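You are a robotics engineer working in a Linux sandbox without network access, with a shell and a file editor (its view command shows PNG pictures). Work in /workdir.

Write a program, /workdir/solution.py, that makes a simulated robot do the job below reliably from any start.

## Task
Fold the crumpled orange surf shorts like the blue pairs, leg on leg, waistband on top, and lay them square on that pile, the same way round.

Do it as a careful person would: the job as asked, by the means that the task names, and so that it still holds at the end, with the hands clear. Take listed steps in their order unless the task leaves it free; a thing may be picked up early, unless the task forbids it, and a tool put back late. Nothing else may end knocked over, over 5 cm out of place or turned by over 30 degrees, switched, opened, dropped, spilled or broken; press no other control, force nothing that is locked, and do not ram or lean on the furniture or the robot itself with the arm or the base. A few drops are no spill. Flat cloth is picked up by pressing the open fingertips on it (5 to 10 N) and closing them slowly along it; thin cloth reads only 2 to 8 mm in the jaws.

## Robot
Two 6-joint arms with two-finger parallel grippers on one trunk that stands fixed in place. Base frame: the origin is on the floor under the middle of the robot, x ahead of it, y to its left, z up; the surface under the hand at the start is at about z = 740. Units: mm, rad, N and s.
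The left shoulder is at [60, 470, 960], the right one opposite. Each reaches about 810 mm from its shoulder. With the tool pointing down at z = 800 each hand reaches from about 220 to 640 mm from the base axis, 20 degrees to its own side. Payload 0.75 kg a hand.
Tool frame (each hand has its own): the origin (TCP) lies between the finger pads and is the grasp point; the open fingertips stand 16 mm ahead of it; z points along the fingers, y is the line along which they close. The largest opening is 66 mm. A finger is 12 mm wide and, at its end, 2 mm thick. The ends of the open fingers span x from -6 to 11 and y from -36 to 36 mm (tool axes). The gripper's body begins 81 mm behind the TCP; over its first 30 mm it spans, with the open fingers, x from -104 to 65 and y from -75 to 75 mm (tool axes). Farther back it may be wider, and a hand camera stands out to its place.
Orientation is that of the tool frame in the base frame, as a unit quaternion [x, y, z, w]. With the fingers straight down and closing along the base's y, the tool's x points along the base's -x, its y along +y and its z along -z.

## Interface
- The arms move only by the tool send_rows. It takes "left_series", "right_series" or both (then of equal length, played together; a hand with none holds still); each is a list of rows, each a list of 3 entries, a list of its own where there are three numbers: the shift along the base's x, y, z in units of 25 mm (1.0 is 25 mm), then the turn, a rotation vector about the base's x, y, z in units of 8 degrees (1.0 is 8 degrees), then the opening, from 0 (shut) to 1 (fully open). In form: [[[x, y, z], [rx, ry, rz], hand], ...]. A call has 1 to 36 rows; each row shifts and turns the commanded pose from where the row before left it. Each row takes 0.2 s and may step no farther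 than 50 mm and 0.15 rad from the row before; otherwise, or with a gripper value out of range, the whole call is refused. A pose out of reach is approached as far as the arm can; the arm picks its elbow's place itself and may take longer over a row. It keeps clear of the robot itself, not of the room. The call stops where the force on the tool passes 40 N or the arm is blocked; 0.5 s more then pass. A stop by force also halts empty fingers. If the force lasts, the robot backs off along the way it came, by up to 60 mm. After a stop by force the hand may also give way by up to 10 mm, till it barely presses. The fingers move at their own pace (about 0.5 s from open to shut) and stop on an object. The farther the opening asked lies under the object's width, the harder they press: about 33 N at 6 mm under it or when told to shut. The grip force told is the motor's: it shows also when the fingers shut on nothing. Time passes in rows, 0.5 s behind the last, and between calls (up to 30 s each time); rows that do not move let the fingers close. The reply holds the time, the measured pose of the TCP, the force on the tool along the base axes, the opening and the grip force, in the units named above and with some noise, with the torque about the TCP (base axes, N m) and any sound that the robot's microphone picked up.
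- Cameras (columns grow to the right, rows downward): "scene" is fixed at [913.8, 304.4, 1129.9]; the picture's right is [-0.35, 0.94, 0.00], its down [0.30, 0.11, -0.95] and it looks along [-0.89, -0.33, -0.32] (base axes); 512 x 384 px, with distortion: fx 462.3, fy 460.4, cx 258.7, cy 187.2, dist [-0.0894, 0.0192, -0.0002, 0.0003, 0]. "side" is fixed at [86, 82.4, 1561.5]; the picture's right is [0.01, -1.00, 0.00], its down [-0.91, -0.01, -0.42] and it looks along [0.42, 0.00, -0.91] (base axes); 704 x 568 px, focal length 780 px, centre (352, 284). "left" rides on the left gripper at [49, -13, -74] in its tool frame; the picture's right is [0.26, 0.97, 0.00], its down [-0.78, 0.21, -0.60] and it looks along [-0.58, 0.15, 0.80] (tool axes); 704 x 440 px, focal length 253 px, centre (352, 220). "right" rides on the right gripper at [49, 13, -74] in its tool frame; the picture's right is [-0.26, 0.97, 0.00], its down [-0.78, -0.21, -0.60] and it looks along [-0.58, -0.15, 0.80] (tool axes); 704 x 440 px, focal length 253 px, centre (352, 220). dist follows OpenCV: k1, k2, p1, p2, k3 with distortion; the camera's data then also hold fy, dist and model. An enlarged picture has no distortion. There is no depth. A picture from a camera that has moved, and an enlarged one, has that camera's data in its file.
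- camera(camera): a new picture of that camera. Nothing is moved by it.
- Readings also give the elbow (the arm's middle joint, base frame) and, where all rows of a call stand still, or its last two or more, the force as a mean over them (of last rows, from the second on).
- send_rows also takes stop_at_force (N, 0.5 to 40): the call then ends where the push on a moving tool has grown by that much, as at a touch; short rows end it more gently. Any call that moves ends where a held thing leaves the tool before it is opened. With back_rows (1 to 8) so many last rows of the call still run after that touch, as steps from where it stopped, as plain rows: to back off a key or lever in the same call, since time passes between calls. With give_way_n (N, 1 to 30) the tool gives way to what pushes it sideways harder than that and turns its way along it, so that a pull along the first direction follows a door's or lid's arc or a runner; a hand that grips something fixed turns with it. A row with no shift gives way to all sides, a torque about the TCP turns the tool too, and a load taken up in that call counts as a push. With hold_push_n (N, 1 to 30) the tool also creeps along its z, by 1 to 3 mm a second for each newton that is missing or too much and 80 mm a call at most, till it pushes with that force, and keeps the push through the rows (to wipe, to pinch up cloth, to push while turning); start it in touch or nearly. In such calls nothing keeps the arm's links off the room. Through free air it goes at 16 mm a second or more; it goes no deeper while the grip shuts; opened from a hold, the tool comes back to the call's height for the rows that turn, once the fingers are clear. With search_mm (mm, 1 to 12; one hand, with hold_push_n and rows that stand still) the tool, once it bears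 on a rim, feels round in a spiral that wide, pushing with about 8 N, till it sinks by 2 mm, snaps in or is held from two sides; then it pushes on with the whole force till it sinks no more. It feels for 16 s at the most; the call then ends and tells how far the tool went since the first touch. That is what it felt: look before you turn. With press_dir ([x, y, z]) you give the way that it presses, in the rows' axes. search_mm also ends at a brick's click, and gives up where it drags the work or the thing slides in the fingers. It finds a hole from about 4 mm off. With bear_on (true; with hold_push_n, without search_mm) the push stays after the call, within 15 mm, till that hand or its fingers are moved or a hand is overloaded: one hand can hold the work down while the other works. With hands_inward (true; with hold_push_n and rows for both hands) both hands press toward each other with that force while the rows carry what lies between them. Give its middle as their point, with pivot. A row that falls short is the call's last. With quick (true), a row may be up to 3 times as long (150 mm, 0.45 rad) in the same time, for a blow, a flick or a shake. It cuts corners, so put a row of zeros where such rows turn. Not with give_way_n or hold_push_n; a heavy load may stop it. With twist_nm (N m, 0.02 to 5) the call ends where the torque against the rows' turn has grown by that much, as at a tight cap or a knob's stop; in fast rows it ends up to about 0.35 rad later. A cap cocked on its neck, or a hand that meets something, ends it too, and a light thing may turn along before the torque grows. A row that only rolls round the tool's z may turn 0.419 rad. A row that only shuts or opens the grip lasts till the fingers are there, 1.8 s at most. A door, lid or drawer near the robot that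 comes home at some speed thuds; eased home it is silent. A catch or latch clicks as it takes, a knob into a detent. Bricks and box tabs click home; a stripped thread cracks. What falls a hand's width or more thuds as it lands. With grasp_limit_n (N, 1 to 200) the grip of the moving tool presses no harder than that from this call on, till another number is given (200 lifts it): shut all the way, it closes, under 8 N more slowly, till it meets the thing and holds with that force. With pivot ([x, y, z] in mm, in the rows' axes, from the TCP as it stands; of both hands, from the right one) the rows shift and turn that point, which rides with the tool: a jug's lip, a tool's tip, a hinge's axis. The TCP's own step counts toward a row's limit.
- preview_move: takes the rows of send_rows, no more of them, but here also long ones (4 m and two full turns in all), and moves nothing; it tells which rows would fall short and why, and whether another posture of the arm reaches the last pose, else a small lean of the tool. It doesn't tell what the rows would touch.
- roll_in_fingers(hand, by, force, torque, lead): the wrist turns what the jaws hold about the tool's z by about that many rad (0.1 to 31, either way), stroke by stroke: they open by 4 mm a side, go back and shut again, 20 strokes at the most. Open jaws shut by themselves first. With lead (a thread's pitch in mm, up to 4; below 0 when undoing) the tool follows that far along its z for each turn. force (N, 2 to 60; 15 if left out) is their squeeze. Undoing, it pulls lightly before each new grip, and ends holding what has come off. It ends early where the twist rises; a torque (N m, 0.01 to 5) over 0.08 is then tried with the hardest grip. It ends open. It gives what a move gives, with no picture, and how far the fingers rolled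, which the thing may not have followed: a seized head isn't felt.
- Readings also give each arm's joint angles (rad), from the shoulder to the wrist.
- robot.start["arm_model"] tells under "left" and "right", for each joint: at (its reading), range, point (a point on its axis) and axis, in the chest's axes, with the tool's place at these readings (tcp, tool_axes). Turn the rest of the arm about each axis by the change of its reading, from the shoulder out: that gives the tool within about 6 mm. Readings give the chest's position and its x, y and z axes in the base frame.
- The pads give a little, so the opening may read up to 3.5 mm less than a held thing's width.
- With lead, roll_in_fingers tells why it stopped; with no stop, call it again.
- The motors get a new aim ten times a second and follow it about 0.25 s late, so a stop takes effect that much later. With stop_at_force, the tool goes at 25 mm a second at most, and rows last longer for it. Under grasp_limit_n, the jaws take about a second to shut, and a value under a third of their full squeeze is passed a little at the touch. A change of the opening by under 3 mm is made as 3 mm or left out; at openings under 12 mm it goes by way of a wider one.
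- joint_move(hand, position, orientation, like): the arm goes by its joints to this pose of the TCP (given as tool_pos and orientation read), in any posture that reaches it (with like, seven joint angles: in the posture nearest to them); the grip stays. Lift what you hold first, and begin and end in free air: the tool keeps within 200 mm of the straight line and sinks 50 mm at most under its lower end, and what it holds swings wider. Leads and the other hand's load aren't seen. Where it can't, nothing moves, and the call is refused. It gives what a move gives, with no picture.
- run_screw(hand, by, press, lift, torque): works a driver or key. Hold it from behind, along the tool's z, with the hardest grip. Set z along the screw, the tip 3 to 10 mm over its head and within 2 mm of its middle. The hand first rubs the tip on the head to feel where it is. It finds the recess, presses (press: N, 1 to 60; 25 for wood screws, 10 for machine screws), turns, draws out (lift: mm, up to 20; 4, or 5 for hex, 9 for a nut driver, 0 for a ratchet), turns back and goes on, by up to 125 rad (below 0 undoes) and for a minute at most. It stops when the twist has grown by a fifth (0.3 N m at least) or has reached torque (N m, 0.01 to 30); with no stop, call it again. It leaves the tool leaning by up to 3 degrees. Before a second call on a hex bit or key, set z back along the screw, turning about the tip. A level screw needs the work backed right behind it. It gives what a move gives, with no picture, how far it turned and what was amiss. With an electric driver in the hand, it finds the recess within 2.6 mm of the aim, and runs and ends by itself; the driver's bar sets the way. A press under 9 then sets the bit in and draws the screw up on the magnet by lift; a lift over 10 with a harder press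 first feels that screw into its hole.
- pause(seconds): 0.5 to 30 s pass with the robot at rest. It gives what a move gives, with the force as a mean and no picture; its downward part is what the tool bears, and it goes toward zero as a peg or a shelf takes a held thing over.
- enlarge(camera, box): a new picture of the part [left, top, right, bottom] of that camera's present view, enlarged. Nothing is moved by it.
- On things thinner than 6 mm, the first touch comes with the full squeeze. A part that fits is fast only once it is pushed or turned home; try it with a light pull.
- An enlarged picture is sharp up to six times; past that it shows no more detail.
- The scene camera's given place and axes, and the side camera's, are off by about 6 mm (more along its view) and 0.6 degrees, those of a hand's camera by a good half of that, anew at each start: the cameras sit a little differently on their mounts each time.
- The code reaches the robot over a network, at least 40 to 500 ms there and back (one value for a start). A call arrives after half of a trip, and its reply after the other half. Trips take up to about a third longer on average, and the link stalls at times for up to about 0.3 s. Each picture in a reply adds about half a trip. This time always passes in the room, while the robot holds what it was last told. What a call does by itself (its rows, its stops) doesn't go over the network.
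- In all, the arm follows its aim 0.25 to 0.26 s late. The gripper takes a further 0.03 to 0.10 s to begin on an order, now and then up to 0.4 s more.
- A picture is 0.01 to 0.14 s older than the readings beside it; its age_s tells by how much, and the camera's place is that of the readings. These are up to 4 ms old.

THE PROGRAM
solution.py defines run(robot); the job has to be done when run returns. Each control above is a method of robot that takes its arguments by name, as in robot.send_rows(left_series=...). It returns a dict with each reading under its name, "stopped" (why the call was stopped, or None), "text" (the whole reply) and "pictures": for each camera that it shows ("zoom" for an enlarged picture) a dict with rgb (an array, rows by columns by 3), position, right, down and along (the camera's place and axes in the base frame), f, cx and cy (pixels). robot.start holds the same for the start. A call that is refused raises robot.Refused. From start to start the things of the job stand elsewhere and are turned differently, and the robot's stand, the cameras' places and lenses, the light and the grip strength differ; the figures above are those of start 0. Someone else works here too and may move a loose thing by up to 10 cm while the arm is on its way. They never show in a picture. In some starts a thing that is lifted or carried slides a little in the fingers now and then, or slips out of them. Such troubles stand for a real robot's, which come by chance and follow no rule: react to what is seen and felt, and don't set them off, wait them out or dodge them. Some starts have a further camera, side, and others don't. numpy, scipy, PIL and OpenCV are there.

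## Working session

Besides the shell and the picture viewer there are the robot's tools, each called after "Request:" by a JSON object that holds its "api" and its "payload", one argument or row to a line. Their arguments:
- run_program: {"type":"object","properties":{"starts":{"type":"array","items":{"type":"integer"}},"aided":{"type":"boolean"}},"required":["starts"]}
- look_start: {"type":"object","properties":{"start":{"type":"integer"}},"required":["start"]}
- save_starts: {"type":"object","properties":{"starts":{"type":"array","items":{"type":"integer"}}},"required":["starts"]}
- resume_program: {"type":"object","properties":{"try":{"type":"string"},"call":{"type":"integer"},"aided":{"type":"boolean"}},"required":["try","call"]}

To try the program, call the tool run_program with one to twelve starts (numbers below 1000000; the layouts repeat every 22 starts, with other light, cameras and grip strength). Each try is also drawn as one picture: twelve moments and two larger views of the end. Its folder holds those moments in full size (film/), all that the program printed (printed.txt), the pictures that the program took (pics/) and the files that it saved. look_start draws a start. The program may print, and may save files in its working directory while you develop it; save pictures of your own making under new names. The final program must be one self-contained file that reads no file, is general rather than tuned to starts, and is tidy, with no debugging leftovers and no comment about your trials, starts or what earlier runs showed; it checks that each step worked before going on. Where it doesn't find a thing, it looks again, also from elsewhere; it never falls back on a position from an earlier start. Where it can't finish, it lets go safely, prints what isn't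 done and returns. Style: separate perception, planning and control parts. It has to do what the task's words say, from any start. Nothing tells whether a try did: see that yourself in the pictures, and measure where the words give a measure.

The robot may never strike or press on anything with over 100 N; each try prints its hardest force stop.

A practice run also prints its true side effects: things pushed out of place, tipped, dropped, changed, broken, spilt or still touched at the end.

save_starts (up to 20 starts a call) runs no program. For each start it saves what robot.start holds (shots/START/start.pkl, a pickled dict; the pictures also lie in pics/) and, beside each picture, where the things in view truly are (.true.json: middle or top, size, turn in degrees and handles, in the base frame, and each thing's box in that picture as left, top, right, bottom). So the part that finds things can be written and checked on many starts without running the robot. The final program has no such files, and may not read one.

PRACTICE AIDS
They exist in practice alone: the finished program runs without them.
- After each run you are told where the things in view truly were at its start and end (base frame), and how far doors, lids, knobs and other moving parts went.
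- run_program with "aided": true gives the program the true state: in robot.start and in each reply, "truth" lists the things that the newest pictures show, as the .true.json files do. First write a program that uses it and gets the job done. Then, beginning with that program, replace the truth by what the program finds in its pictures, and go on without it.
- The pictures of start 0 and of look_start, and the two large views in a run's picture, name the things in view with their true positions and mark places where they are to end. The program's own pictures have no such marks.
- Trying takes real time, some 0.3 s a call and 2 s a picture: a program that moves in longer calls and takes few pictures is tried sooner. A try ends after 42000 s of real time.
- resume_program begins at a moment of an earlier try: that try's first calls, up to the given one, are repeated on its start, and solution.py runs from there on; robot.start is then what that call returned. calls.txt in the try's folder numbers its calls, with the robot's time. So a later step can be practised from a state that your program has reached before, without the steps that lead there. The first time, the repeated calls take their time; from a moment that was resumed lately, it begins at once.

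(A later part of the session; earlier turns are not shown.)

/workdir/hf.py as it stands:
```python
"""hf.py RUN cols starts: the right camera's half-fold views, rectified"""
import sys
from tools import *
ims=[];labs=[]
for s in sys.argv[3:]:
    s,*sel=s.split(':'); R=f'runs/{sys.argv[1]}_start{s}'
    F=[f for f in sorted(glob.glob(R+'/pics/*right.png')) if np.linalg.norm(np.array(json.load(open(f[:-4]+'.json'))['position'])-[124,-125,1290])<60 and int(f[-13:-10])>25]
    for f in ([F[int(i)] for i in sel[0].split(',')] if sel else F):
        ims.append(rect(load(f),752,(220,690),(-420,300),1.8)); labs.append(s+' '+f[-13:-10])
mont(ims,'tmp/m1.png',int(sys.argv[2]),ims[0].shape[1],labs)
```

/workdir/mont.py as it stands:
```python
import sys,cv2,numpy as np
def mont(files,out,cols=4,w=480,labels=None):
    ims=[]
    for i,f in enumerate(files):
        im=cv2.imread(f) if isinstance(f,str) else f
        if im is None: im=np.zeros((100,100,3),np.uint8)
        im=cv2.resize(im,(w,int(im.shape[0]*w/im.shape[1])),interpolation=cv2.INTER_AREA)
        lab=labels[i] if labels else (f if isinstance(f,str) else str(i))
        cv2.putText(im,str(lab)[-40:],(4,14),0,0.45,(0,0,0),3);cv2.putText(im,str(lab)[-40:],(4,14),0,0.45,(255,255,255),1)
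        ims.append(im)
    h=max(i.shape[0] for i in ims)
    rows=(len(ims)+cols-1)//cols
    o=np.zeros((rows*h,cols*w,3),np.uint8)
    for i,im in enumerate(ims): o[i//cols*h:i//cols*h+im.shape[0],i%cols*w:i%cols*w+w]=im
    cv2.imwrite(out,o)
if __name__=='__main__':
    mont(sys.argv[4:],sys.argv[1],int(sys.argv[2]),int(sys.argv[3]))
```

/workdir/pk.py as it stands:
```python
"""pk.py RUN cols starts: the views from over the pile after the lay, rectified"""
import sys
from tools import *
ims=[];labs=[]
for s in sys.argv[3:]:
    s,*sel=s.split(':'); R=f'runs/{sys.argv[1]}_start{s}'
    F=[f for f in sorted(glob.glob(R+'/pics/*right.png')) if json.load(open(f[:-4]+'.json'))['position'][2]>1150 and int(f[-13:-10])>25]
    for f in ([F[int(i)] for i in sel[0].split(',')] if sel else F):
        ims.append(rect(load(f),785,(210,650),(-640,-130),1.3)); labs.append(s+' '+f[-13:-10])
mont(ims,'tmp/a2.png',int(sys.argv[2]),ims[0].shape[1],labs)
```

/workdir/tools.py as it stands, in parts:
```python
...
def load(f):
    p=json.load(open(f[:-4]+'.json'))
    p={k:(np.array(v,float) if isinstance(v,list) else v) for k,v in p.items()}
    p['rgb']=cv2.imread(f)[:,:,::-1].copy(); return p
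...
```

```bash
cd /workdir; ls runs | grep 034; for s in $(ls runs | grep 034_ | sed 's/034_start//'); do echo "== $s"; cat runs/034_start$s/printed.txt | cut -c1-420; done | head -150; cat tools.py
```

```text
034_start0
034_start11
034_start13
034_start14
034_start15
034_start18
034_start19
034_start21
034_start4
034_start6
034_start7
034_start9
== 0
variant 9; cams 3/255 6/254 1/278 pile err -1 1 , -2 -0 cam 6; | d 19 (2 2 3) 4.2 shut 49.9 [4.2, 4.0]; up 51.4 [4.2, 3.8]; held 58.4 [4.0, 3.8]; 
 half turn -2 N 285 86 W -4 178 area 117 out 260 272 300 299 | err N -21 3 W -3 2 O 436 256 , 461 259 dW 21 top 809 open 0.46; left N 1 6 gap 345; wipe on 368 85 F -6 -2 22 
 half turn -2 N 287 79 W 3 184 area 118 out 254 272 306 313 | err N -22 2 W -0 -2 O 452 282 , 455 259 dW 17 top 799 open 0.47; left N 1 7 gap 338; uH 295 CH 278 -166 , 567 -227 lean 0 -0; PILE MOVED 78 -1 -6; F -1 3 16 shut 89.0 [8.3, 8.2]; up 91.0 [7.7, 6.9]; hang 93.7 [7.2, 6.9]; [ 46 -135, 40 -172, -86 -242, -91 -218, -247 -182 ] down 99.9 [3.0, 6.9]; 
 h 212 139 pred 221 -196 N 208 -196 / 208 -194 6.9 b -0.12 t 0 m -2; h 140 207 pred 258 -106 N 247 -116 / 243 -113 6.9 b -0.12 t 2 m -2; h 81 241 pred 263 -40 N 242 -54 / 233 -57 6.9 hip -5 279 b -0.10 t 4 m -10;
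seen -11 289 -25 307 | O0 148 292, O1 185 278, W2 266 158, W3 257 145, N 232 -23 top 818 t 114.0; 
  draw L 130 35 by 0 -20: seen -13 289 -30 308 | O0 148 292, O1 185 278, W2 266 157, W3 256 142, N 232 -27 top 816 t 120.6; 
  draw B 224 61 by 20 0: seen -10 302 -25 307 | O0 148 292, O1 185 278, W2 271 156, W3 266 135, N 240 -28 top 818 t 127.5; 
  draw S 232 58 by 0 20: seen -11 298 -25 308 | O0 148 292, O1 185 278, W2 271 156, W3 265 137, N 240 -28 top 818 t 134.4; 
== 11
variant 11; cams 2/260 2/260 4/273 pile err 0 7 , 2 2 cam 2; | d 19 (2 1 1) 3.8 shut 41.7 [3.8, 1.5]; up 43.1 [3.8, 1.5]; held 50.0 [3.4, 1.5]; 
 half turn 9 N 298 92 W 18 185 area 125 out 296 283 263 258 | err N -9 4 W 30 71 O 485 169 , 299 204 dW 133 top 804 open 0.49; left N 0 -5 gap 335; 
== 13
variant 0; cams 2/271 2/272 4/306 pile err 8 9 , 2 -1 cam 2; drag -21 -164; | d 19 (-4 1 -2) 4.9 shut 61.2 [4.9, 4.6]; up 62.7 [4.9, 4.6]; held 69.4 [4.9, 4.2]; 
 half turn -4 N 349 152 W 6 202 area 111 out 273 283 284 282 | err N -13 16 W 24 9 O 405 222 , 421 227 dW 7 top 808 open 0.43; left N -6 3 gap 351; wipe on 375 85 F -2 -1 8 
 half turn -3 N 347 147 W 8 203 area 120 out 261 289 314 311 | err N -15 14 W 21 10 O 454 242 , 469 238 dW 7 top 809 open 0.46; left N -6 3 gap 345; uH 301 CH 335 -102 , 627 -168 lean 7 -4; F -7 -1 15 shut 95.6 [7.2, 6.1]; up 97.5 [3.4, 3.4]; PILE MOVED 78 -7 -13; 
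 half turn 3 N 333 112 W 10 210 area 114 out 252 260 290 286 | err N -14 17 W 31 15 O 437 222 , 461 207 dW 26 top 807 open 0.44; left N -6 6 gap 313; wipe on 360 85 F -3 -2 9 
 half turn 2 N 336 111 W 9 211 area 122 out 257 275 304 308 | err N -13 16 W 34 15 O 466 234 , 466 209 dW 25 top 799 open 0.47; left N -5 5 gap 312; uH 307 CH 332 -135 , 631 -183 lean 4 -2; F 0 1 16 shut 126.7 [5.3, 8.0]; up 128.6 [3.4, 3.4]; PILE MOVED 101 -5 -10; 
 half turn 6 N 322 84 W 6 211 area 114 out 254 256 290 293 | err N -9 17 W 37 19 O 438 239 , 451 208 dW 30 top 802 open 0.45; left N -5 7 gap 286; wipe on 360 85 F 1 0 6 
 half turn 7 N 326 81 W 4 210 area 119 out 252 261 285 295 | err N -6 19 W 40 20 O 458 239 , 455 197 dW 30 top 796 open 0.48; left N -4 8 gap 284; uH 301 CH 333 -160 , 634 -187 lean 4 -2; F 3 3 18 shut 160.4 [5.3, 8.7]; up 162.3 [4.2, 8.7]; hang 164.9 [4.2, 8.4]; [ 62 -147, 31 -168, -156 -235, -116 -202, -282 -140 ] down 171.2 [3.4, 7.2]; 
 h 208 136 pred 218 -199 N 182 -192 / 149 -213 7.2 b -0.20 t 10 m -15; h 140 218 pred 239 -102 N 202 -116 / 181 -138 7.2 b -0.20 t 10 m -31; h 80 252 pred 229 -48 N 203 -69 / 184 -93 7.2 hip -18 305 b -0.10 t 10 m -48;
seen -6 273 -46 317 | O0 176 276, O1 197 253, W2 271 51, W3 264 93, N 199 -78 top 811 t 185.3; 
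  draw B 211 -3 by 20 0: seen -5 275 -50 317 | O0 176 276, O1 197 253, W2 273 49, W3 268 86, N 199 -84 top 810 t 192.4; 
  draw O 150 250 by 0 20: seen -5 273 -48 318 | O0 176 277, O1 197 259, W2 273 50, W3 268 87, N 199 -83 top 810 t 199.0; 
  draw F 45 140 by -20 0: seen -8 274 -47 318 | O0 176 277, O1 197 259, W2 273 50, W3 260 92, N 198 -79 top 811 t 205.2; 
== 14
variant 1; cams 3/277 2/275 2/289 pile err 9 7 , 10 -4 cam 2; drag 13 -119; | d 19 (1 1 1) 4.8 shut 58.4 [4.8, 5.3]; up 59.9 [4.8, 5.3]; held 66.9 [4.5, 5.0]; 
 half turn -8 N 286 228 W -5 189 area 111 out 267 274 275 266 | err N -23 4 W -1 10 O 422 229 , 438 245 dW 9 top 788 open 0.47; left N -7 0 gap 475; wipe 360 76 F -1 -2 8 PILE MOVED 65 1 -6; 
 half turn -9 N 290 222 W -3 191 area 116 out 264 272 291 301 | err N -25 3 W -3 11 O 456 249 , 445 249 dW 11 top 795 open 0.48; left N -7 2 gap 471; uH 292 CH 256 -26 , 523 -108 lean 0 -0; F 0 0 16 shut 93.3 [8.1, 8.1]; up 95.2 [3.9, 7.6]; hang 97.9 [3.9, 7.3]; [ 36 -140, 17 -157, -103 -249, -101 -229, -261 -178 ] down 104.3 [3.6, 7.3]; 
 h 204 131 pred 213 -204 N 236 -204 / 222 -207 7.3 b -0.05 t 0 m 0; h 140 179 pred 271 -130 N 300 -140 / 277 -146 7.3 b 0.17 t -2 m 4; h 80 194 pred 300 -58 N 325 -69 / 300 -85 7.0 hip -1 230 b 0.00 t 0 m -1;
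seen -10 315 -29 289 | O0 151 268, O1 177 256, W2 290 149, W3 285 143, N 266 -31 top 815 t 118.0; 
  draw B 255 57 by 20 0: seen -9 324 -25 289 | O0 151 268, O1 177 256, W2 290 150, W3 296 139, N 270 -32 top 813 t 125.0; 
  draw O 150 250 by 0 20: seen -9 322 -26 289 | O0 151 267, O1 172 263, W2 290 150, W3 294 140, N 270 -32 top 814 t 131.6; !103 t=135.9 stopped in row 7 (right  the force on the tool passed its limit at 47 N (the readings are from after; 
  draw F 45 140 by -20 0: seen -8 327 -26 289 | O0 151 267, O1 172 263, W2 290 150, W3 294 140, N 270 -32 top 814 t 137.6; 
== 15
variant 2; cams 2/281 2/264 4/252 pile err 6 4 , 7 -2 cam 2; | d 19 (2 3 5) 7.0 shut 40.2 [3.2, 6.2]; up 41.6 [3.2, 4.8]; held 48.7 [3.2, 4.4]; 
 half turn -3 N 297 74 W -9 184 area 116 out 275 285 312 299 | err N -3 5 W 11 10 O 419 240 , 430 226 dW 25 top 814 open 0.45; left N -9 10 gap 334; wipe on 360 85 F -2 -1 9 
 half turn -3 N 292 109 W -1 189 area 123 out 263 273 303 306 | err N -3 6 W 15 5 O 451 248 , 478 240 dW 14 top 807 open 0.48; left N -9 10 gap 369; uH 295 CH 280 -133 , 546 -199 lean 0 -0; F 0 -1 16 shut 76.9 [6.4, 8.0]; up 78.7 [4.8, 7.0]; hang 81.0 [4.4, 7.0]; [ 63 -122, 55 -157, -77 -240, -96 -218, -243 -171 ] down 87.0 [4.0, 6.8]; 
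 h 190 115 pred 199 -220 N 151 -183 / 177 -191 6.8 b -0.20 t 10 m -32; h 142 196 pred 205 -133 N 168 -117 / 192 -120 6.8 b -0.20 t 10 m -44; h 82 244 pred 206 -67 N 186 -62 / 195 -57 6.8 hip -2 286 b -0.12 t 10 m -44;
seen -23 283 -34 309 | O0 142 299, O1 180 288, W2 267 138, W3 258 127, N 202 -30 top 821 t 100.3; 
  draw B 210 51 by 20 0: seen -22 290 -31 310 | O0 142 299, O1 180 288, W2 268 138, W3 264 125, N 204 -30 top 820 t 106.5; 
  draw O 150 250 by 0 20: seen -21 286 -31 310 | O0 142 299, O1 178 292, W2 267 138, W3 260 126, N 204 -30 top 820 t 112.8; 
  draw F 45 140 by -20 0: seen -31 277 -35 309 | O0 142 299, O1 178 292, W2 266 137, W3 252 121, N 198 -31 top 820 t 118.7; 
== 18
variant 3; cams 3/250 5/260 4/304 pile err -10 12 , 3 11 cam 5; | d 19 (-5 -0 -3) 4.7 shut 65.3 [4.7, 4.3]; up 66.9 [4.7, 4.3]; held 73.9 [4.7, 3.9]; 
 half turn 1 N 282 95 W 19 195 area 104 out 232 257 244 241 | err N -21 10 W 3 15 O 441 195 , 482 197 dW 9 top 806 open 0.45; left N 0 -2 gap 336; wipe on 378 85 F -2 -0 10 
 half turn 1 N 285 86 W 15 195 area 115 out 243 257 275 277 | err N -17 10 W 6 14 O 485 218 , 495 200 dW 10 top 809 open 0.47; left N 1 -2 gap 327; uH 313 CH 268 -167 , 558 -221 lean 0 -0; PILE MOVED 79 -1 -5; F -5 3 17 shut 102.8 [6.2, 7.8]; up 104.8 [3.1, 6.6]; hang 107.8 [3.1, 6.6]; [ 36 -156, 17 -206, -71 -236, -71 -217, -243 -184 ] down 114.4 [3.1, 5.1]; 
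 h 210 136 pred 219 -199 N 206 -195 / 191 -204 5.1 b -0.20 t 4 m -6; h 139 216 pred 255 -98 N 212 -102 / 197 -113 5.1 b -0.20 t 10 m -21; h 82 252 pred 240 -43 N 200 -47 / 187 -56 5.1 hip 10 290 b -0.08 t 10 m -40;
seen -34 279 -32 308 | O0 162 276, O1 217 244, W2 225 140, W3 247 133, N 191 -38 top 823 t 130.2; 
  draw S 192 49 by 0 20: seen -35 278 -30 307 | O0 162 276, O1 217 244, W2 224 142, W3 246 134, N 192 -38 top 822 t 137.8; 
  draw L 130 35 by 0 -20: seen -33 276 -31 305 | O0 162 276, O1 217 244, W2 225 140, W3 249 129, N 196 -42 top 822 t 145.0; 
  draw O 150 250 by 0 20: seen -34 277 -28 305 | O0 162 276, O1 218 244, W2 226 142, W3 249 131, N 197 -40 top 821 t 152.2; 
== 19
variant 6; cams 2/265 3/269 4/275 pile err 1 20 , 6 8 cam 3; drag 1 -118; | d 19 (2 1 4) 6.5 shut 49.1 [6.5, 6.3]; up 50.5 [6.3, 5.2]; held 57.3 [4.2, 4.6]; 
 half turn -2 N 283 212 W -0 189 area 111 out 263 272 283 282 | err N -11 17 W 6 24 O 425 227 , 443 233 dW 19 top 817 open 0.44; left N 3 -14 gap 332; wipe on 380 85 F -4 -3 15 
 half turn -2 N 285 206 W 3 192 area 119 out 261 280 309 314 | err N -12 15 W 6 22 O 471 250 , 479 237 dW 20 top 815 open 0.46; left N 3 -14 gap 327; uH 298 CH 279 -59 , 560 -101 lean 0 -0; F -3 -1 15 shut 80.1 [3.8, 7.6]; up 81.9 [3.6, 6.7]; hang 84.3 [3.6, 6.5]; [ 31 -161, 20 -185, -79 -243, -96 -227, -256 -181 ] down 90.2 [3.6, 6.3]; 
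 h 202 129 pred 212 -205 N 240 -203 / 218 -207 6.3 b -0.15 t 0 m -2; h 140 193 pred 275 -113 N 272 -125 / 261 -126 6.5 b -0.10 t 2 m -3; h 80 227 pred 279 -43 N 268 -57 / 257 -61 6.5 hip 13 275 b -0.12 t 10 m -23;
seen -18 311 -38 286 | O0 174 253, O1 200 246, W2 275 148, W3 271 132, N 246 -38 top 817 t 102.0; 
  draw O 150 250 by 0 20: seen -16 313 -38 286 | O0 174 253, O1 199 251, W2 274 148, W3 271 133, N 246 -37 top 816 t 108.0; 
  draw F 45 140 by -20 0: seen -19 311 -39 286 | O0 174 253, O1 199 251, W2 274 148, W3 268 131, N 245 -37 top 819 t 113.6; 
  draw S 236 51 by 0 20: seen -19 309 -36 287 | O0 174 253, O1 199 251, W2 274 148, W3 268 133, N 246 -37 top 819 t 119.6; 
== 21
variant 10; cams 5/289 3/290 4/260 pile err 15 10 , 13 -6 cam 3; drag 0 -87; | d 19 (2 1 -0) 3.2 | d 28 (2 3 -0) 4.3 shut 59.1 [4.3, 4.3]; up 60.5 [4.3, 4.0]; held 67.6 [4.0, 3.6]; 
 half turn 1 N 284 146 W -11 187 area 121 out 263 277 319 305 | err N -4 4 W 12 25 O 432 263 , 468 245 dW 26 top 802 open 0.47; left N -5 -2 gap 337; wipe on 385 85 F -4 -2 12 
 half turn 3 N 280 179 W -1 192 area 123 out 253 263 297 306 | err N -1 4 W 10 18 O 473 262 , 488 233 dW 17 top 813 open 0.49; left N -5 -1 gap 371; uH 295 CH 287 -74 , 564 -103 lean 0 -0; F 3 2 14 shut 97.1 [8.3, 4.0]; up 99.5 [3.6, 4.0]; 
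 half turn 6 N 260 142 W 4 198 area 113 out 263 293 293 311 | err N -1 5 W 17 13 O 412 277 , 441 245 dW 6 top 810 open 0.45; left N -5 -0 gap 336; wipe on 399 85 F -7 -4 14 
 half turn 8 N 260 143 W 10 200 area 116 out 258 272 299 297 | err N -1 6 W 20 14 O 441 271 , 451 231 dW 6 top 804 open 0.46; left N -5 0 gap 337; uH 304 CH 291 -106 , 594 -118 lean 3 -2; F -5 -5 17 shut 126.1 [6.5, 4.0]; up 127.9 [3.6, 4.0]; 
 half turn -3 N 260 254 W 106 195 area 109 out 245 286 345 367 | err N 20 160 W 35 13 O 463 365 , 493 330 dW 8 top 807 open 0.43; left N -11 -139 gap 309; wipe 360 69 F -2 -2 11 PILE MOVED 120 0 -4; 
 half turn 17 N 246 115 W 42 201 area 109 out 230 239 270 273 | err N 2 29 W 36 17 O 454 239 , 465 196 dW 18 top 806 open 0.44; left N 3 -4 gap 306; uH 319 CH 303 -130 , 606 -120 lean 3 -2; F 0 1 18 shut 154.2 [7.9, 4.0]; up 156.0 [6.5, 4.0]; 
== 4
variant 7; cams 3/251 5/251 2/251 pile err -6 2 , -1 5 cam 5; drag -24 -74; | d 19 (0 1 -1) 4.2 shut 60.5 [4.2, 4.5]; up 62.0 [4.2, 4.0]; held 69.4 [4.0, 3.8]; 
 half turn 4 N 263 204 W -1 156 area 95 out 223 233 248 227 | err N -9 -7 W -24 10 O 433 202 , 464 191 dW 20 top 785 open 0.47; left N -5 3 gap 458; wipe 360 85 F -2 -3 16 
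 half turn 3 N 268 197 W 15 172 area 97 out 223 236 252 244 | err N -13 -6 W -14 7 O 454 221 , 462 194 dW 5 top 785 open 0.46; left N -3 1 gap 449; uH 313 CH 260 -54 , 535 -102 lean 0 -0; F 1 2 16 shut 98.4 [8.8, 8.0]; up 100.3 [7.0, 7.2]; hang 103.1 [7.0, 7.0]; [ 57 -123, 44 -152, -53 -235, -60 -225, -231 -191 ] down 109.4 [7.0, 7.2]; 
 h 198 124 pred 207 -211 N 201 -192 / 211 -195 7.2 b -0.20 t 6 m -12; h 141 205 pred 249 -113 N 217 -111 / 220 -118 7.2 b -0.20 t 10 m -18; h 81 249 pred 244 -44 N 226 -50 / 220 -52 7.2 hip 3 277 b -0.05 t 10 m -32;
seen -31 297 -36 313 | O0 147 277, O1 181 260, W2 266 154, W3 264 146, N 227 -28 top 820 t 124.3; 
  draw O 150 250 by 0 20: seen -29 299 -36 312 | O0 146 277, O1 178 266, W2 266 154, W3 263 149, N 227 -25 top 820 t 131.2; !98 t=135.3 stopped in row 7 (right  the force on the tool passed its limit at 46 N (the readings are from after; 
  draw F 45 140 by -20 0: seen -33 297 -33 314 | O0 146 277, O1 178 266, W2 266 154, W3 263 149, N 227 -25 top 820 t 137.1; 
  draw S 224 63 by 0 20: seen -32 295 -32 314 | O0 146 277, O1 178 266, W2 266 154, W3 264 150, N 228 -26 top 820 t 144.2; 
== 6
variant 4; cams 4/248 5/256 5/311 pile err -12 10 , 1 10 cam 5; | d 19 (-1 1 3) 4.5 shut 65.1 [4.5, 3.8]; up 66.7 [4.5, 3.8]; held 73.8 [4.2, 3.8]; 
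 half turn 4 N 269 247 W 31 180 area 95 out 208 226 220 223 | err N -27 11 W -12 19 O 483 188 , 499 168 dW 8 top 785 open 0.48; left N -2 -3 gap 488; wipe 360 85 F -6 -5 12 
 half turn 4 N 271 242 W 28 181 area 97 out 209 216 224 232 | err N -23 10 W -12 19 O 494 187 , 497 169 dW 9 top 785 open 0.48; left N -2 -2 gap 484; uH 319 CH 263 -12 , 517 -63 lean 0 -0; F -3 0 16 shut 103.5 [10.8, 8.0]; up 105.5 [10.5, 6.6]; hang 108.3 [10.1, 6.6]; [ 28 -169, 9 -203, -82 -227, -77 -209, -235 -163 ] down 114.8 [8.0, 6.6]; 
 h 193 119 pred 202 -216 N 224 -199 / 207 -206 6.6 b -0.15 t 0 m -2; h 140 186 pred 259 -127 N 237 -121 / 215 -131 6.6 b -0.20 t 4 m -4; h 81 244 pred 259 -40 N 214 -45 / 195 -57 6.6 hip 14 281 b -0.15 t 10 m -30;
seen -59 284 -38 302 | O0 183 244, O1 210 214, W2 251 137, W3 248 137, N 192 -32 top 818 t 130.1; 
  draw S 199 53 by 0 20: seen -59 282 -37 302 | O0 183 244, O1 210 214, W2 251 137, W3 248 138, N 193 -33 top 818 t 137.2; 
  draw L 130 35 by 0 -20: seen -60 281 -38 301 | O0 183 244, O1 210 214, W2 251 137, W3 248 135, N 194 -38 top 816 t 144.2; 
  draw O 150 250 by 0 20: seen -59 284 -36 302 | O0 183 244, O1 210 217, W2 251 138, W3 247 145, N 197 -29 top 816 t 151.4; 
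== 7
variant 5; cams 2/292 3/268 4/247 pile err 9 2 , 7 -5 cam 3; | d 19 (2 2 9) 3.4 shut 50.0 [3.4, 6.2]; up 51.5 [3.4, 5.9]; held 58.5 [3.1, 5.4]; 
 half turn -2 N 295 81 W -4 185 area 120 out 273 278 309 307 | err N -8 6 W 17 5 O 425 241 , 465 240 dW 27 top 819 open 0.46; left N -13 13 gap 345; wipe on 366 85 F -3 -0 10 
 half turn -1 N 293 119 W -2 188 area 123 out 263 276 302 318 | err N -8 6 W 17 4 O 458 259 , 467 247 dW 20 top 801 open 0.47; left N -12 13 gap 383; uH 295 CH 283 -121 , 553 -183 lean 0 -0; F -2 -5 18 shut 91.0 [8.7, 4.6]; up 92.9 [8.0, 4.5]; 
 half turn -0 N 284 86 W 6 193 area 109 out 261 277 310 320 | err N -7 8 W 23 1 O 388 271 , 402 259 dW 18 top 801 open 0.43; left N -12 13 gap 351; wipe on 377 85 F -1 -0 6 
 half turn 2 N 284 85 W 9 192 area 120 out 262 280 315 327 | err N -6 10 W 24 2 O 441 276 , 444 259 dW 18 top 802 open 0.47; left N -12 13 gap 350; uH 301 CH 287 -154 , 572 -205 lean 0 -0; F -0 -0 18 shut 122.2 [8.5, 9.5]; up 124.1 [7.6, 6.7]; hang 126.9 [7.5, 6.7]; [ 74 -112, 64 -137, -99 -253, -123 -233, -262 -173 ] down 133.3 [3.4, 6.7]; 
 h 206 132 pred 215 -203 N 225 -145 / 169 -182 6.7 b -0.15 t 0 m -1; h 142 198 pred 269 -112 N 226 -99 / 223 -125 6.7 b -0.20 t 6 m -11; h 82 245 pred 254 -42 N 236 -64 / 241 -60 6.7 hip -4 289 b -0.15 t 6 m -14;
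seen -7 298 -26 317 | O0 119 318, O1 148 308, W2 290 147, W3 279 129, N 245 -28 top 814 t 147.7; 
  draw S 243 55 by 0 20: seen -8 298 -25 317 | O0 119 318, O1 148 308, W2 290 147, W3 278 131, N 246 -27 top 814 t 154.6; 
  draw L 130 35 by 0 -20: seen -5 299 -27 316 | O0 119 319, O1 148 309, W2 290 148, W3 280 128, N 247 -29 top 813 t 161.2; 
  draw O 150 250 by 0 20: seen -7 298 -26 317 | O0 119 319, O1 148 310, W2 290 148, W3 280 128, N 246 -29 top 813 t 168.2; 
== 9
variant 8; cams 3/268 4/273 3/267 pile err 1 20 , 6 5 cam 4; drag -1 -93; | d 19 (2 2 7) 3.6 shut 59.6 [3.6, 3.1]; up 61.2 [3.6, 2.9]; held 68.2 [3.4, 2.9]; 
 half turn -3 N 288 202 W -16 162 area 114 out 259 282 306 308 | err N -13 5 W -17 17 O 415 272 , 421 246 dW 23 top 804 open 0.47; left N 2 6 gap 343; wipe on 368 85 F -4 -3 16 
 half turn -3 N 286 241 W -13 165 area 117 out 250 263 303 318 | err N -12 5 W -19 16 O 448 277 , 471 263 dW 19 top 810 open 0.48; left N 2 7 gap 382; uH 280 CH 287 -3 , 554 -53 lean 10 -9; F -0 3 14 shut 99.5 [4.4, 7.3]; up 101.4 [4.2, 6.9]; hang 104.2 [4.2, 6.7]; [ 42 -154, 20 -189, -120 -230, -122 -213, -271 -147 ] down 110.5 [4.0, 6.3]; 
 h 197 125 pred 207 -210 N 194 -213 / 188 -214 6.3 b -0.20 t 4 m -4; h 139 215 pred 245 -103 N 206 -123 / 201 -122 6.3 b -0.20 t 10 m -16; h 80 261 pred 232 -38 N 199 -64 / 195 -62 6.3 hip 11 294 b -0.12 t 10 m -32;
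seen -44 285 -30 331 | O0 160 282, O1 205 254, W2 256 119, W3 252 118, N 196 -39 top 819 t 124.7; 
  draw O 150 250 by 0 20: seen -44 284 -31 330 | O0 160 282, O1 205 255, W2 256 119, W3 251 118, N 196 -39 top 819 t 131.6; 
  draw F 45 140 by -20 0: seen -46 278 -33 330 | O0 160 282, O1 205 255, W2 256 119, W3 244 117, N 194 -39 top 821 t 138.0; 
  draw S 200 40 by 0 20: seen -46 279 -32 330 | O0 160 282, O1 205 255, W2 256 119, W3 245 118, N 194 -40 top 820 t 144.8; 
import numpy as np, cv2, json, glob, pickle
from mont import mont
np.set_printoptions(suppress=True,precision=1,linewidth=200)
def load(f):
    p=json.load(open(f[:-4]+'.json'))
    p={k:(np.array(v,float) if isinstance(v,list) else v) for k,v in p.items()}
    p['rgb']=cv2.imread(f)[:,:,::-1].copy(); return p
def proj(p,P):
    d=np.asarray(P,float)-p['position']; z=d@p['along']; z=np.where(z>1,z,np.nan); x=d@p['right']/z; y=d@p['down']/z
    if 'dist' in p:
        k=p['dist']; r=x*x+y*y; s=1+k[0]*r+k[1]*r*r; x,y=x*s,y*s
    return np.stack([p['cx']+p['f']*x,p['cy']+p.get('fy',p['f'])*y],-1)
def rect(p,z=742,x=(150,950),y=(-750,750),s=1.0,grid=True):
    X,Y=np.meshgrid(np.arange(x[1],x[0],-s),np.arange(y[1],y[0],-s),indexing='ij')
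    uv=np.nan_to_num(proj(p,np.stack([X,Y,np.full_like(X,z)],-1)),nan=-10).astype(np.float32)
    im=cv2.remap(p['rgb'],uv[...,0]-.5,uv[...,1]-.5,cv2.INTER_CUBIC)[:,:,::-1].copy()
    if grid: im=drawgrid(im,x,y,s)
    return im
def drawgrid(im,x,y,s):
    for gx in range(int(np.ceil(x[0]/100))*100,x[1],100):
        for gy in range(int(np.ceil(y[0]/100))*100,y[1],100):
            cv2.drawMarker(im,(int((y[1]-gy)/s),int((x[1]-gx)/s)),(255,255,255),cv2.MARKER_CROSS,5)
        cv2.putText(im,str(gx),(2,int((x[1]-gx)/s)+4),0,.4,(255,255,0),1)
    for gy in range(int(np.ceil(y[0]/100))*100,y[1],100): cv2.putText(im,str(gy),(int((y[1]-gy)/s)-12,im.shape[0]-4),0,.4,(255,255,0),1)
    return im
def ray(p,u,v):
    d=p['along']+p['right']*(u-p['cx'])/p['f']+p['down']*(v-p['cy'])/p.get('fy',p['f']); return d/np.linalg.norm(d)
def tri(*obs):
    A=np.zeros((3,3));b=np.zeros(3)
    for p,u,v in obs:
        d=ray(p,u,v); M=np.eye(3)-np.outer(d,d); A+=M; b+=M@p['position']
    x=np.linalg.solve(A,b); return x,[round(float(np.linalg.norm(np.cross(x-p['position'],ray(p,u,v)))),1) for p,u,v in obs]
```

```bash
cd /workdir; python pk.py 034 4 0:-4 14:-4 15:-4 18:-4 19:-4 4:-4 6:-4 7:-4 9:-4 13:-4; python hf.py 034 4 0:0,1 18:0,1 6:0,1 4:0,1; ls runs/034_start0 runs/034_start0/film
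```

```text
runs/034_start0:
calls.txt
film
film.png
log.jsonl
pics
printed.txt
solution.py

runs/034_start0/film:
00_0s.png
01_11s.png
02_23s.png
03_34s.png
04_46s.png
05_58s.png
06_72s.png
07_85s.png
08_100s.png
09_112s.png
10_126s.png
11_135s.png
```

View /workdir/tmp/a2.png

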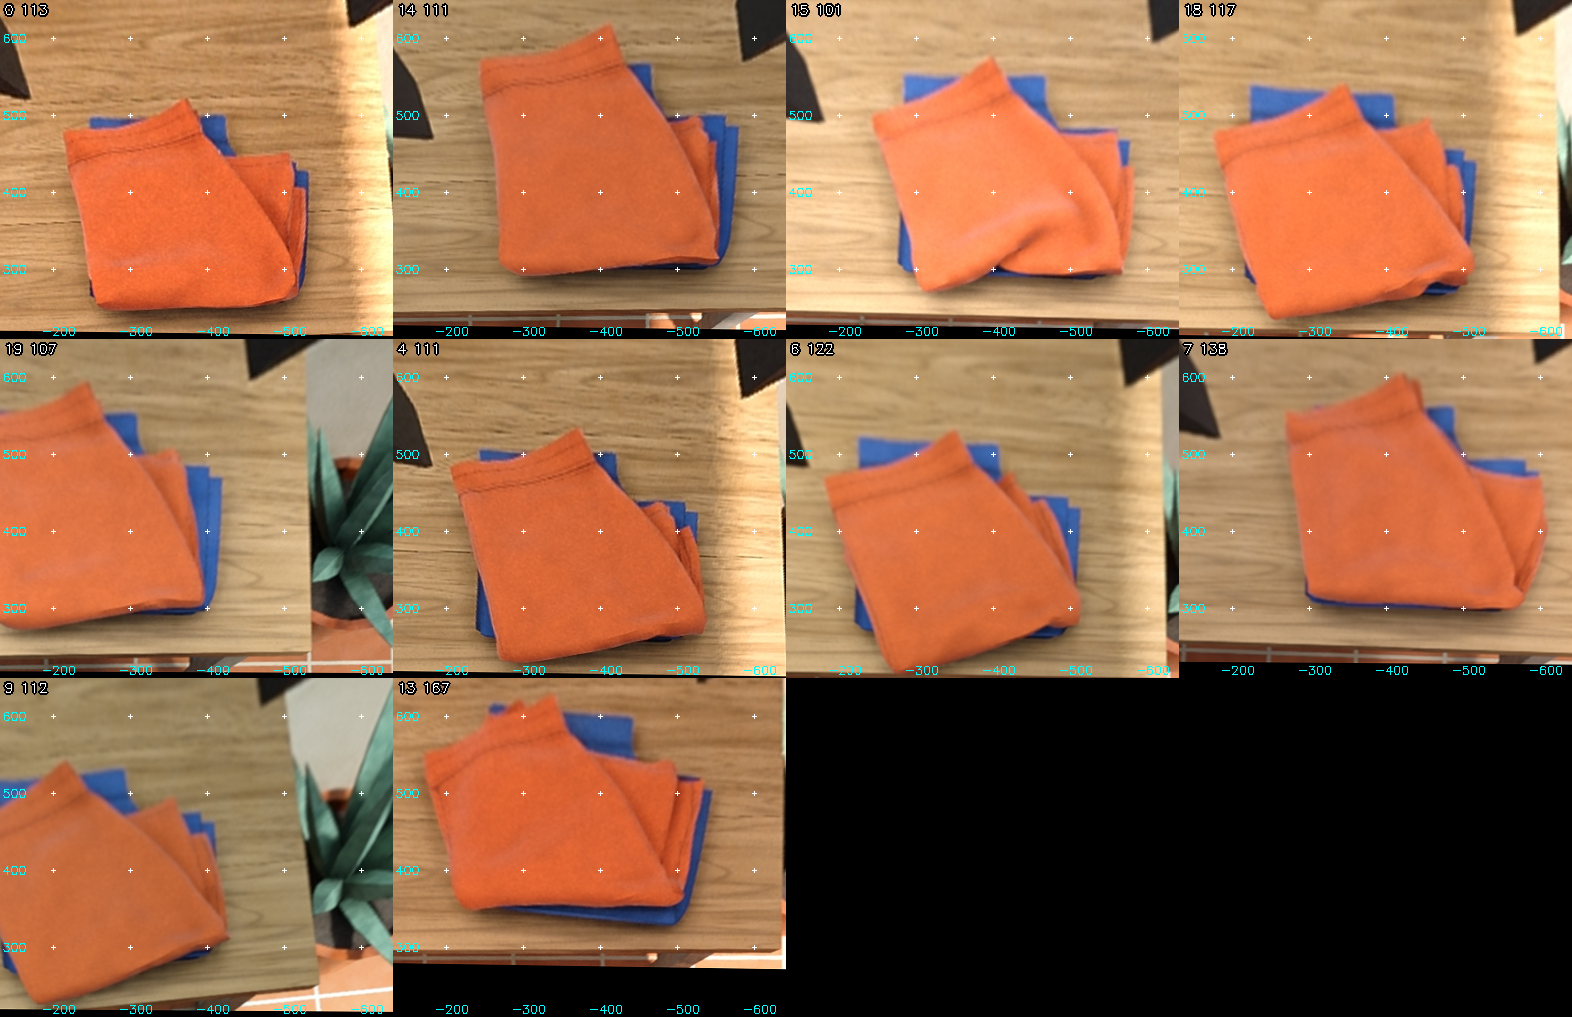

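View /workdir/start0/pics/000_side.png

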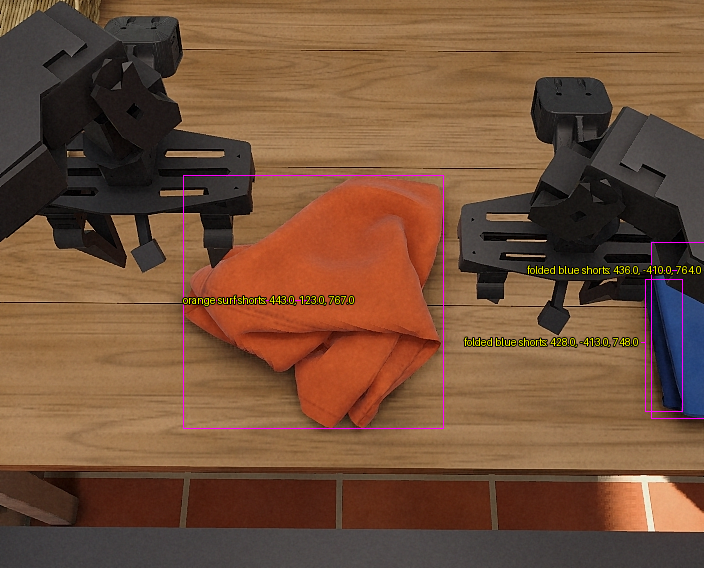

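View /workdir/tmp/m1.png

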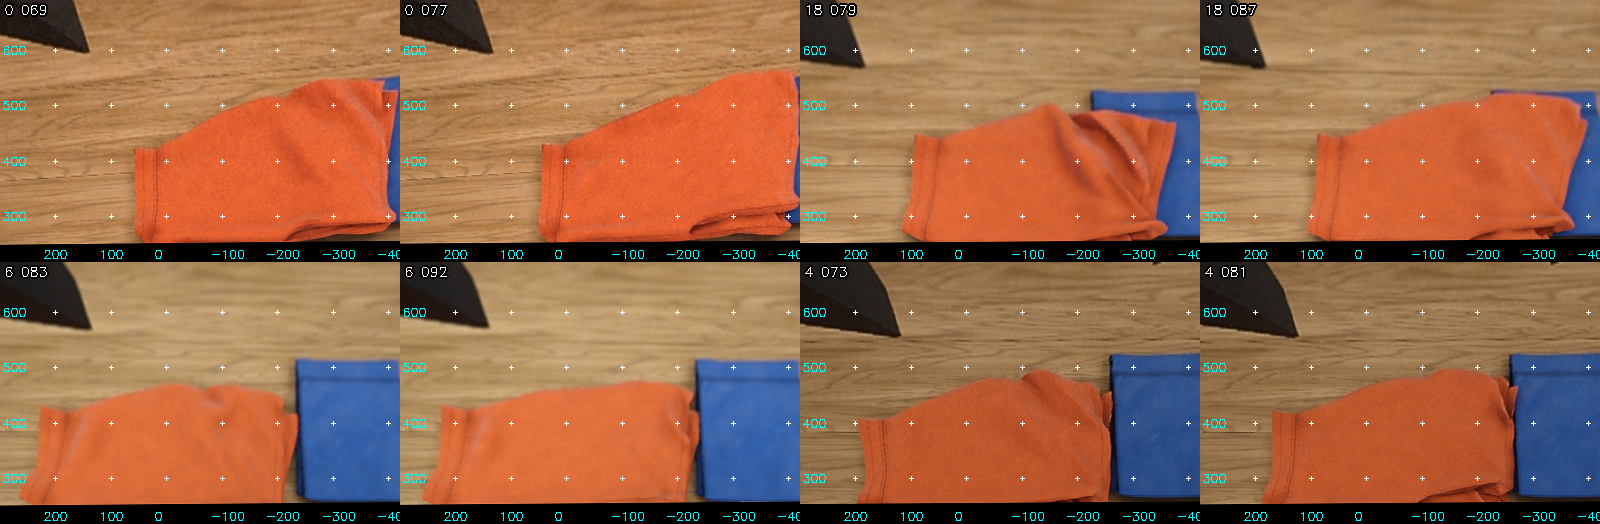

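```bash
cd /workdir; python - <<'E'
from tools import *
ims=[];labs=[]
for s in range(12):
    f=glob.glob(f'shots/{s}/pics/*scene.png')[0]; p=load(f); ims.append(p['rgb'][:,:,::-1].copy()); labs.append(f"{s} {p['position'].round()} {len(glob.glob(f'shots/{s}/pics/*side.png'))}")
mont(ims,'tmp/a1.png',4,400,labs)
print([len(glob.glob(f'shots/{s}/pics/*side.png')) for s in range(40)])
E
```

```text
[1, 1, 1, 1, 1, 1, 1, 1, 1, 1, 1, 1, 1, 1, 1, 1, 1, 1, 1, 1, 1, 1, 1, 1, 1, 1, 1, 1, 1, 1, 1, 1, 1, 1, 1, 1, 1, 1, 1, 1]
```

View /workdir/tmp/a1.png

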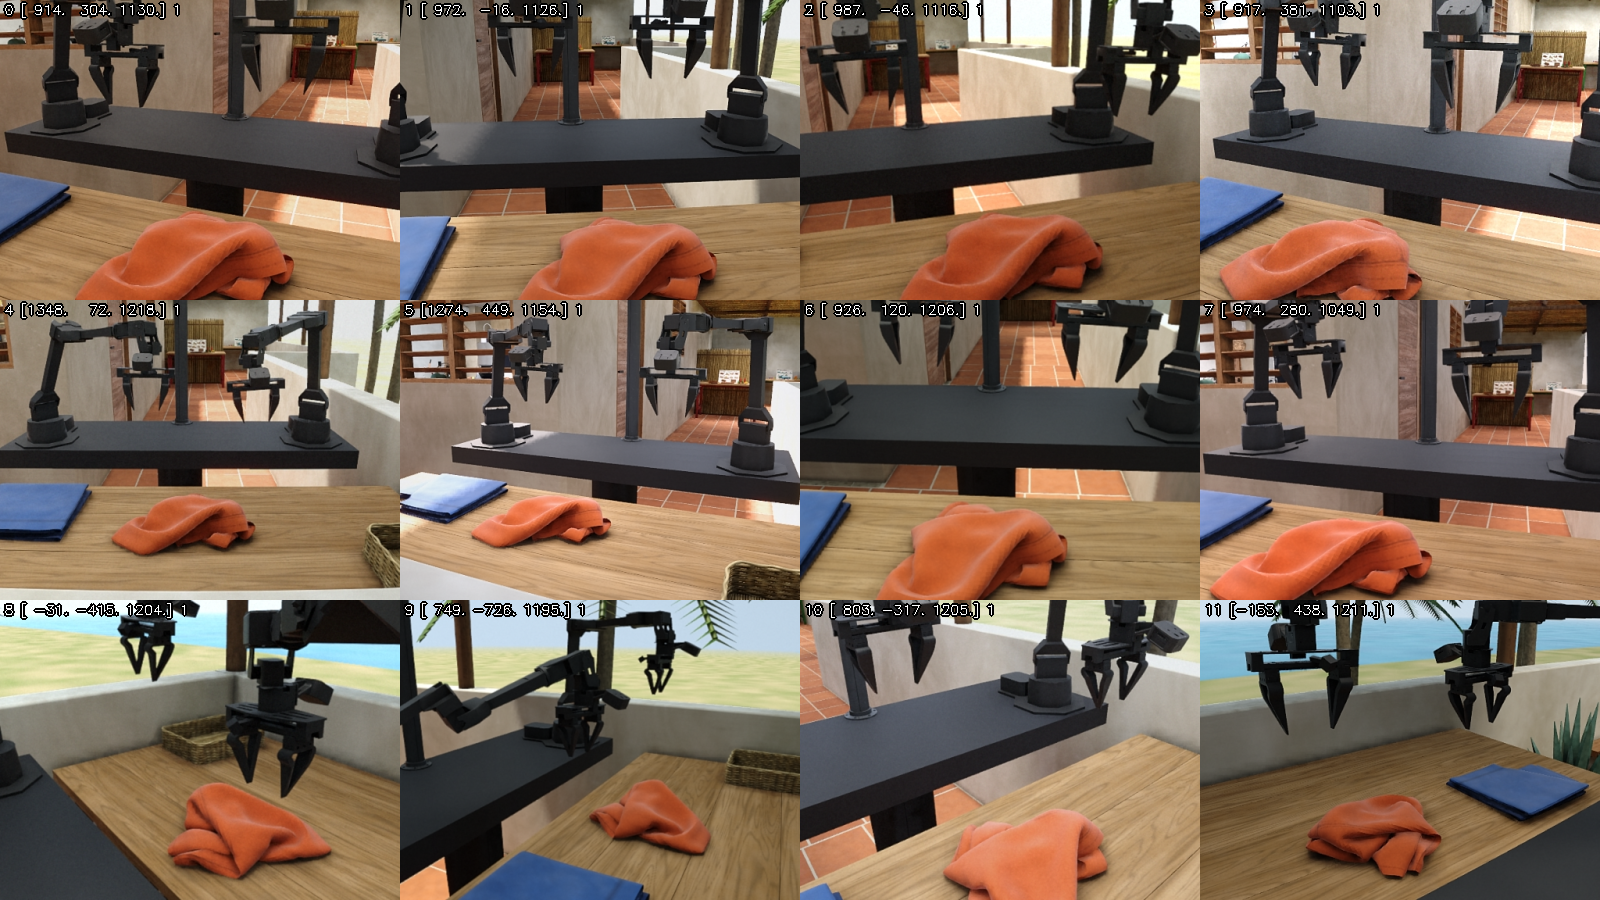

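Request:
{"api": "save_starts", "payload": {
  "starts": [101,257,388,1012,4444,20011,77777,123456,500001,999998]
}}

```text
shots/101: start.pkl, pics/000_scene.true.json, pics/000_right.true.json, pics/000_left.true.json, pics/000_side.true.json
shots/257: start.pkl, pics/000_scene.true.json, pics/000_right.true.json, pics/000_left.true.json, pics/000_side.true.json
shots/388: start.pkl, pics/000_scene.true.json, pics/000_right.true.json, pics/000_left.true.json, pics/000_side.true.json
shots/1012: start.pkl, pics/000_scene.true.json, pics/000_right.true.json, pics/000_left.true.json, pics/000_side.true.json
shots/4444: start.pkl, pics/000_scene.true.json, pics/000_right.true.json, pics/000_left.true.json, pics/000_side.true.json
shots/20011: start.pkl, pics/000_scene.true.json, pics/000_right.true.json, pics/000_left.true.json, pics/000_side.true.json
shots/77777: start.pkl, pics/000_scene.true.json, pics/000_right.true.json, pics/000_left.true.json, pics/000_side.true.json
shots/123456: start.pkl, pics/000_scene.true.json, pics/000_right.true.json, pics/000_left.true.json, pics/000_side.true.json
shots/500001: start.pkl, pics/000_scene.true.json, pics/000_right.true.json, pics/000_left.true.json, pics/000_side.true.json
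shots/999998: start.pkl, pics/000_scene.true.json, pics/000_right.true.json, pics/000_left.true.json, pics/000_side.true.json
```

```bash
cd /workdir; python - <<'E'
from tools import *
import os
ims=[];labs=[]
for s in list(range(0,24,2))+[101, 257, 388, 1012, 4444, 20011, 77777, 123456, 500001, 999998]:
    F=glob.glob(f'shots/{s}/pics/*side.png')
    if not F: print(s,'none', os.listdir(f'shots/{s}/pics')); continue
    p=load(F[0]); ims.append(p['rgb'][:,:,::-1].copy()); labs.append(f"{s} {p['position'].round()} {p['f']:.0f}")
mont(ims,'tmp/a1.png',6,270,labs)
E
```

```text
(no output)
```

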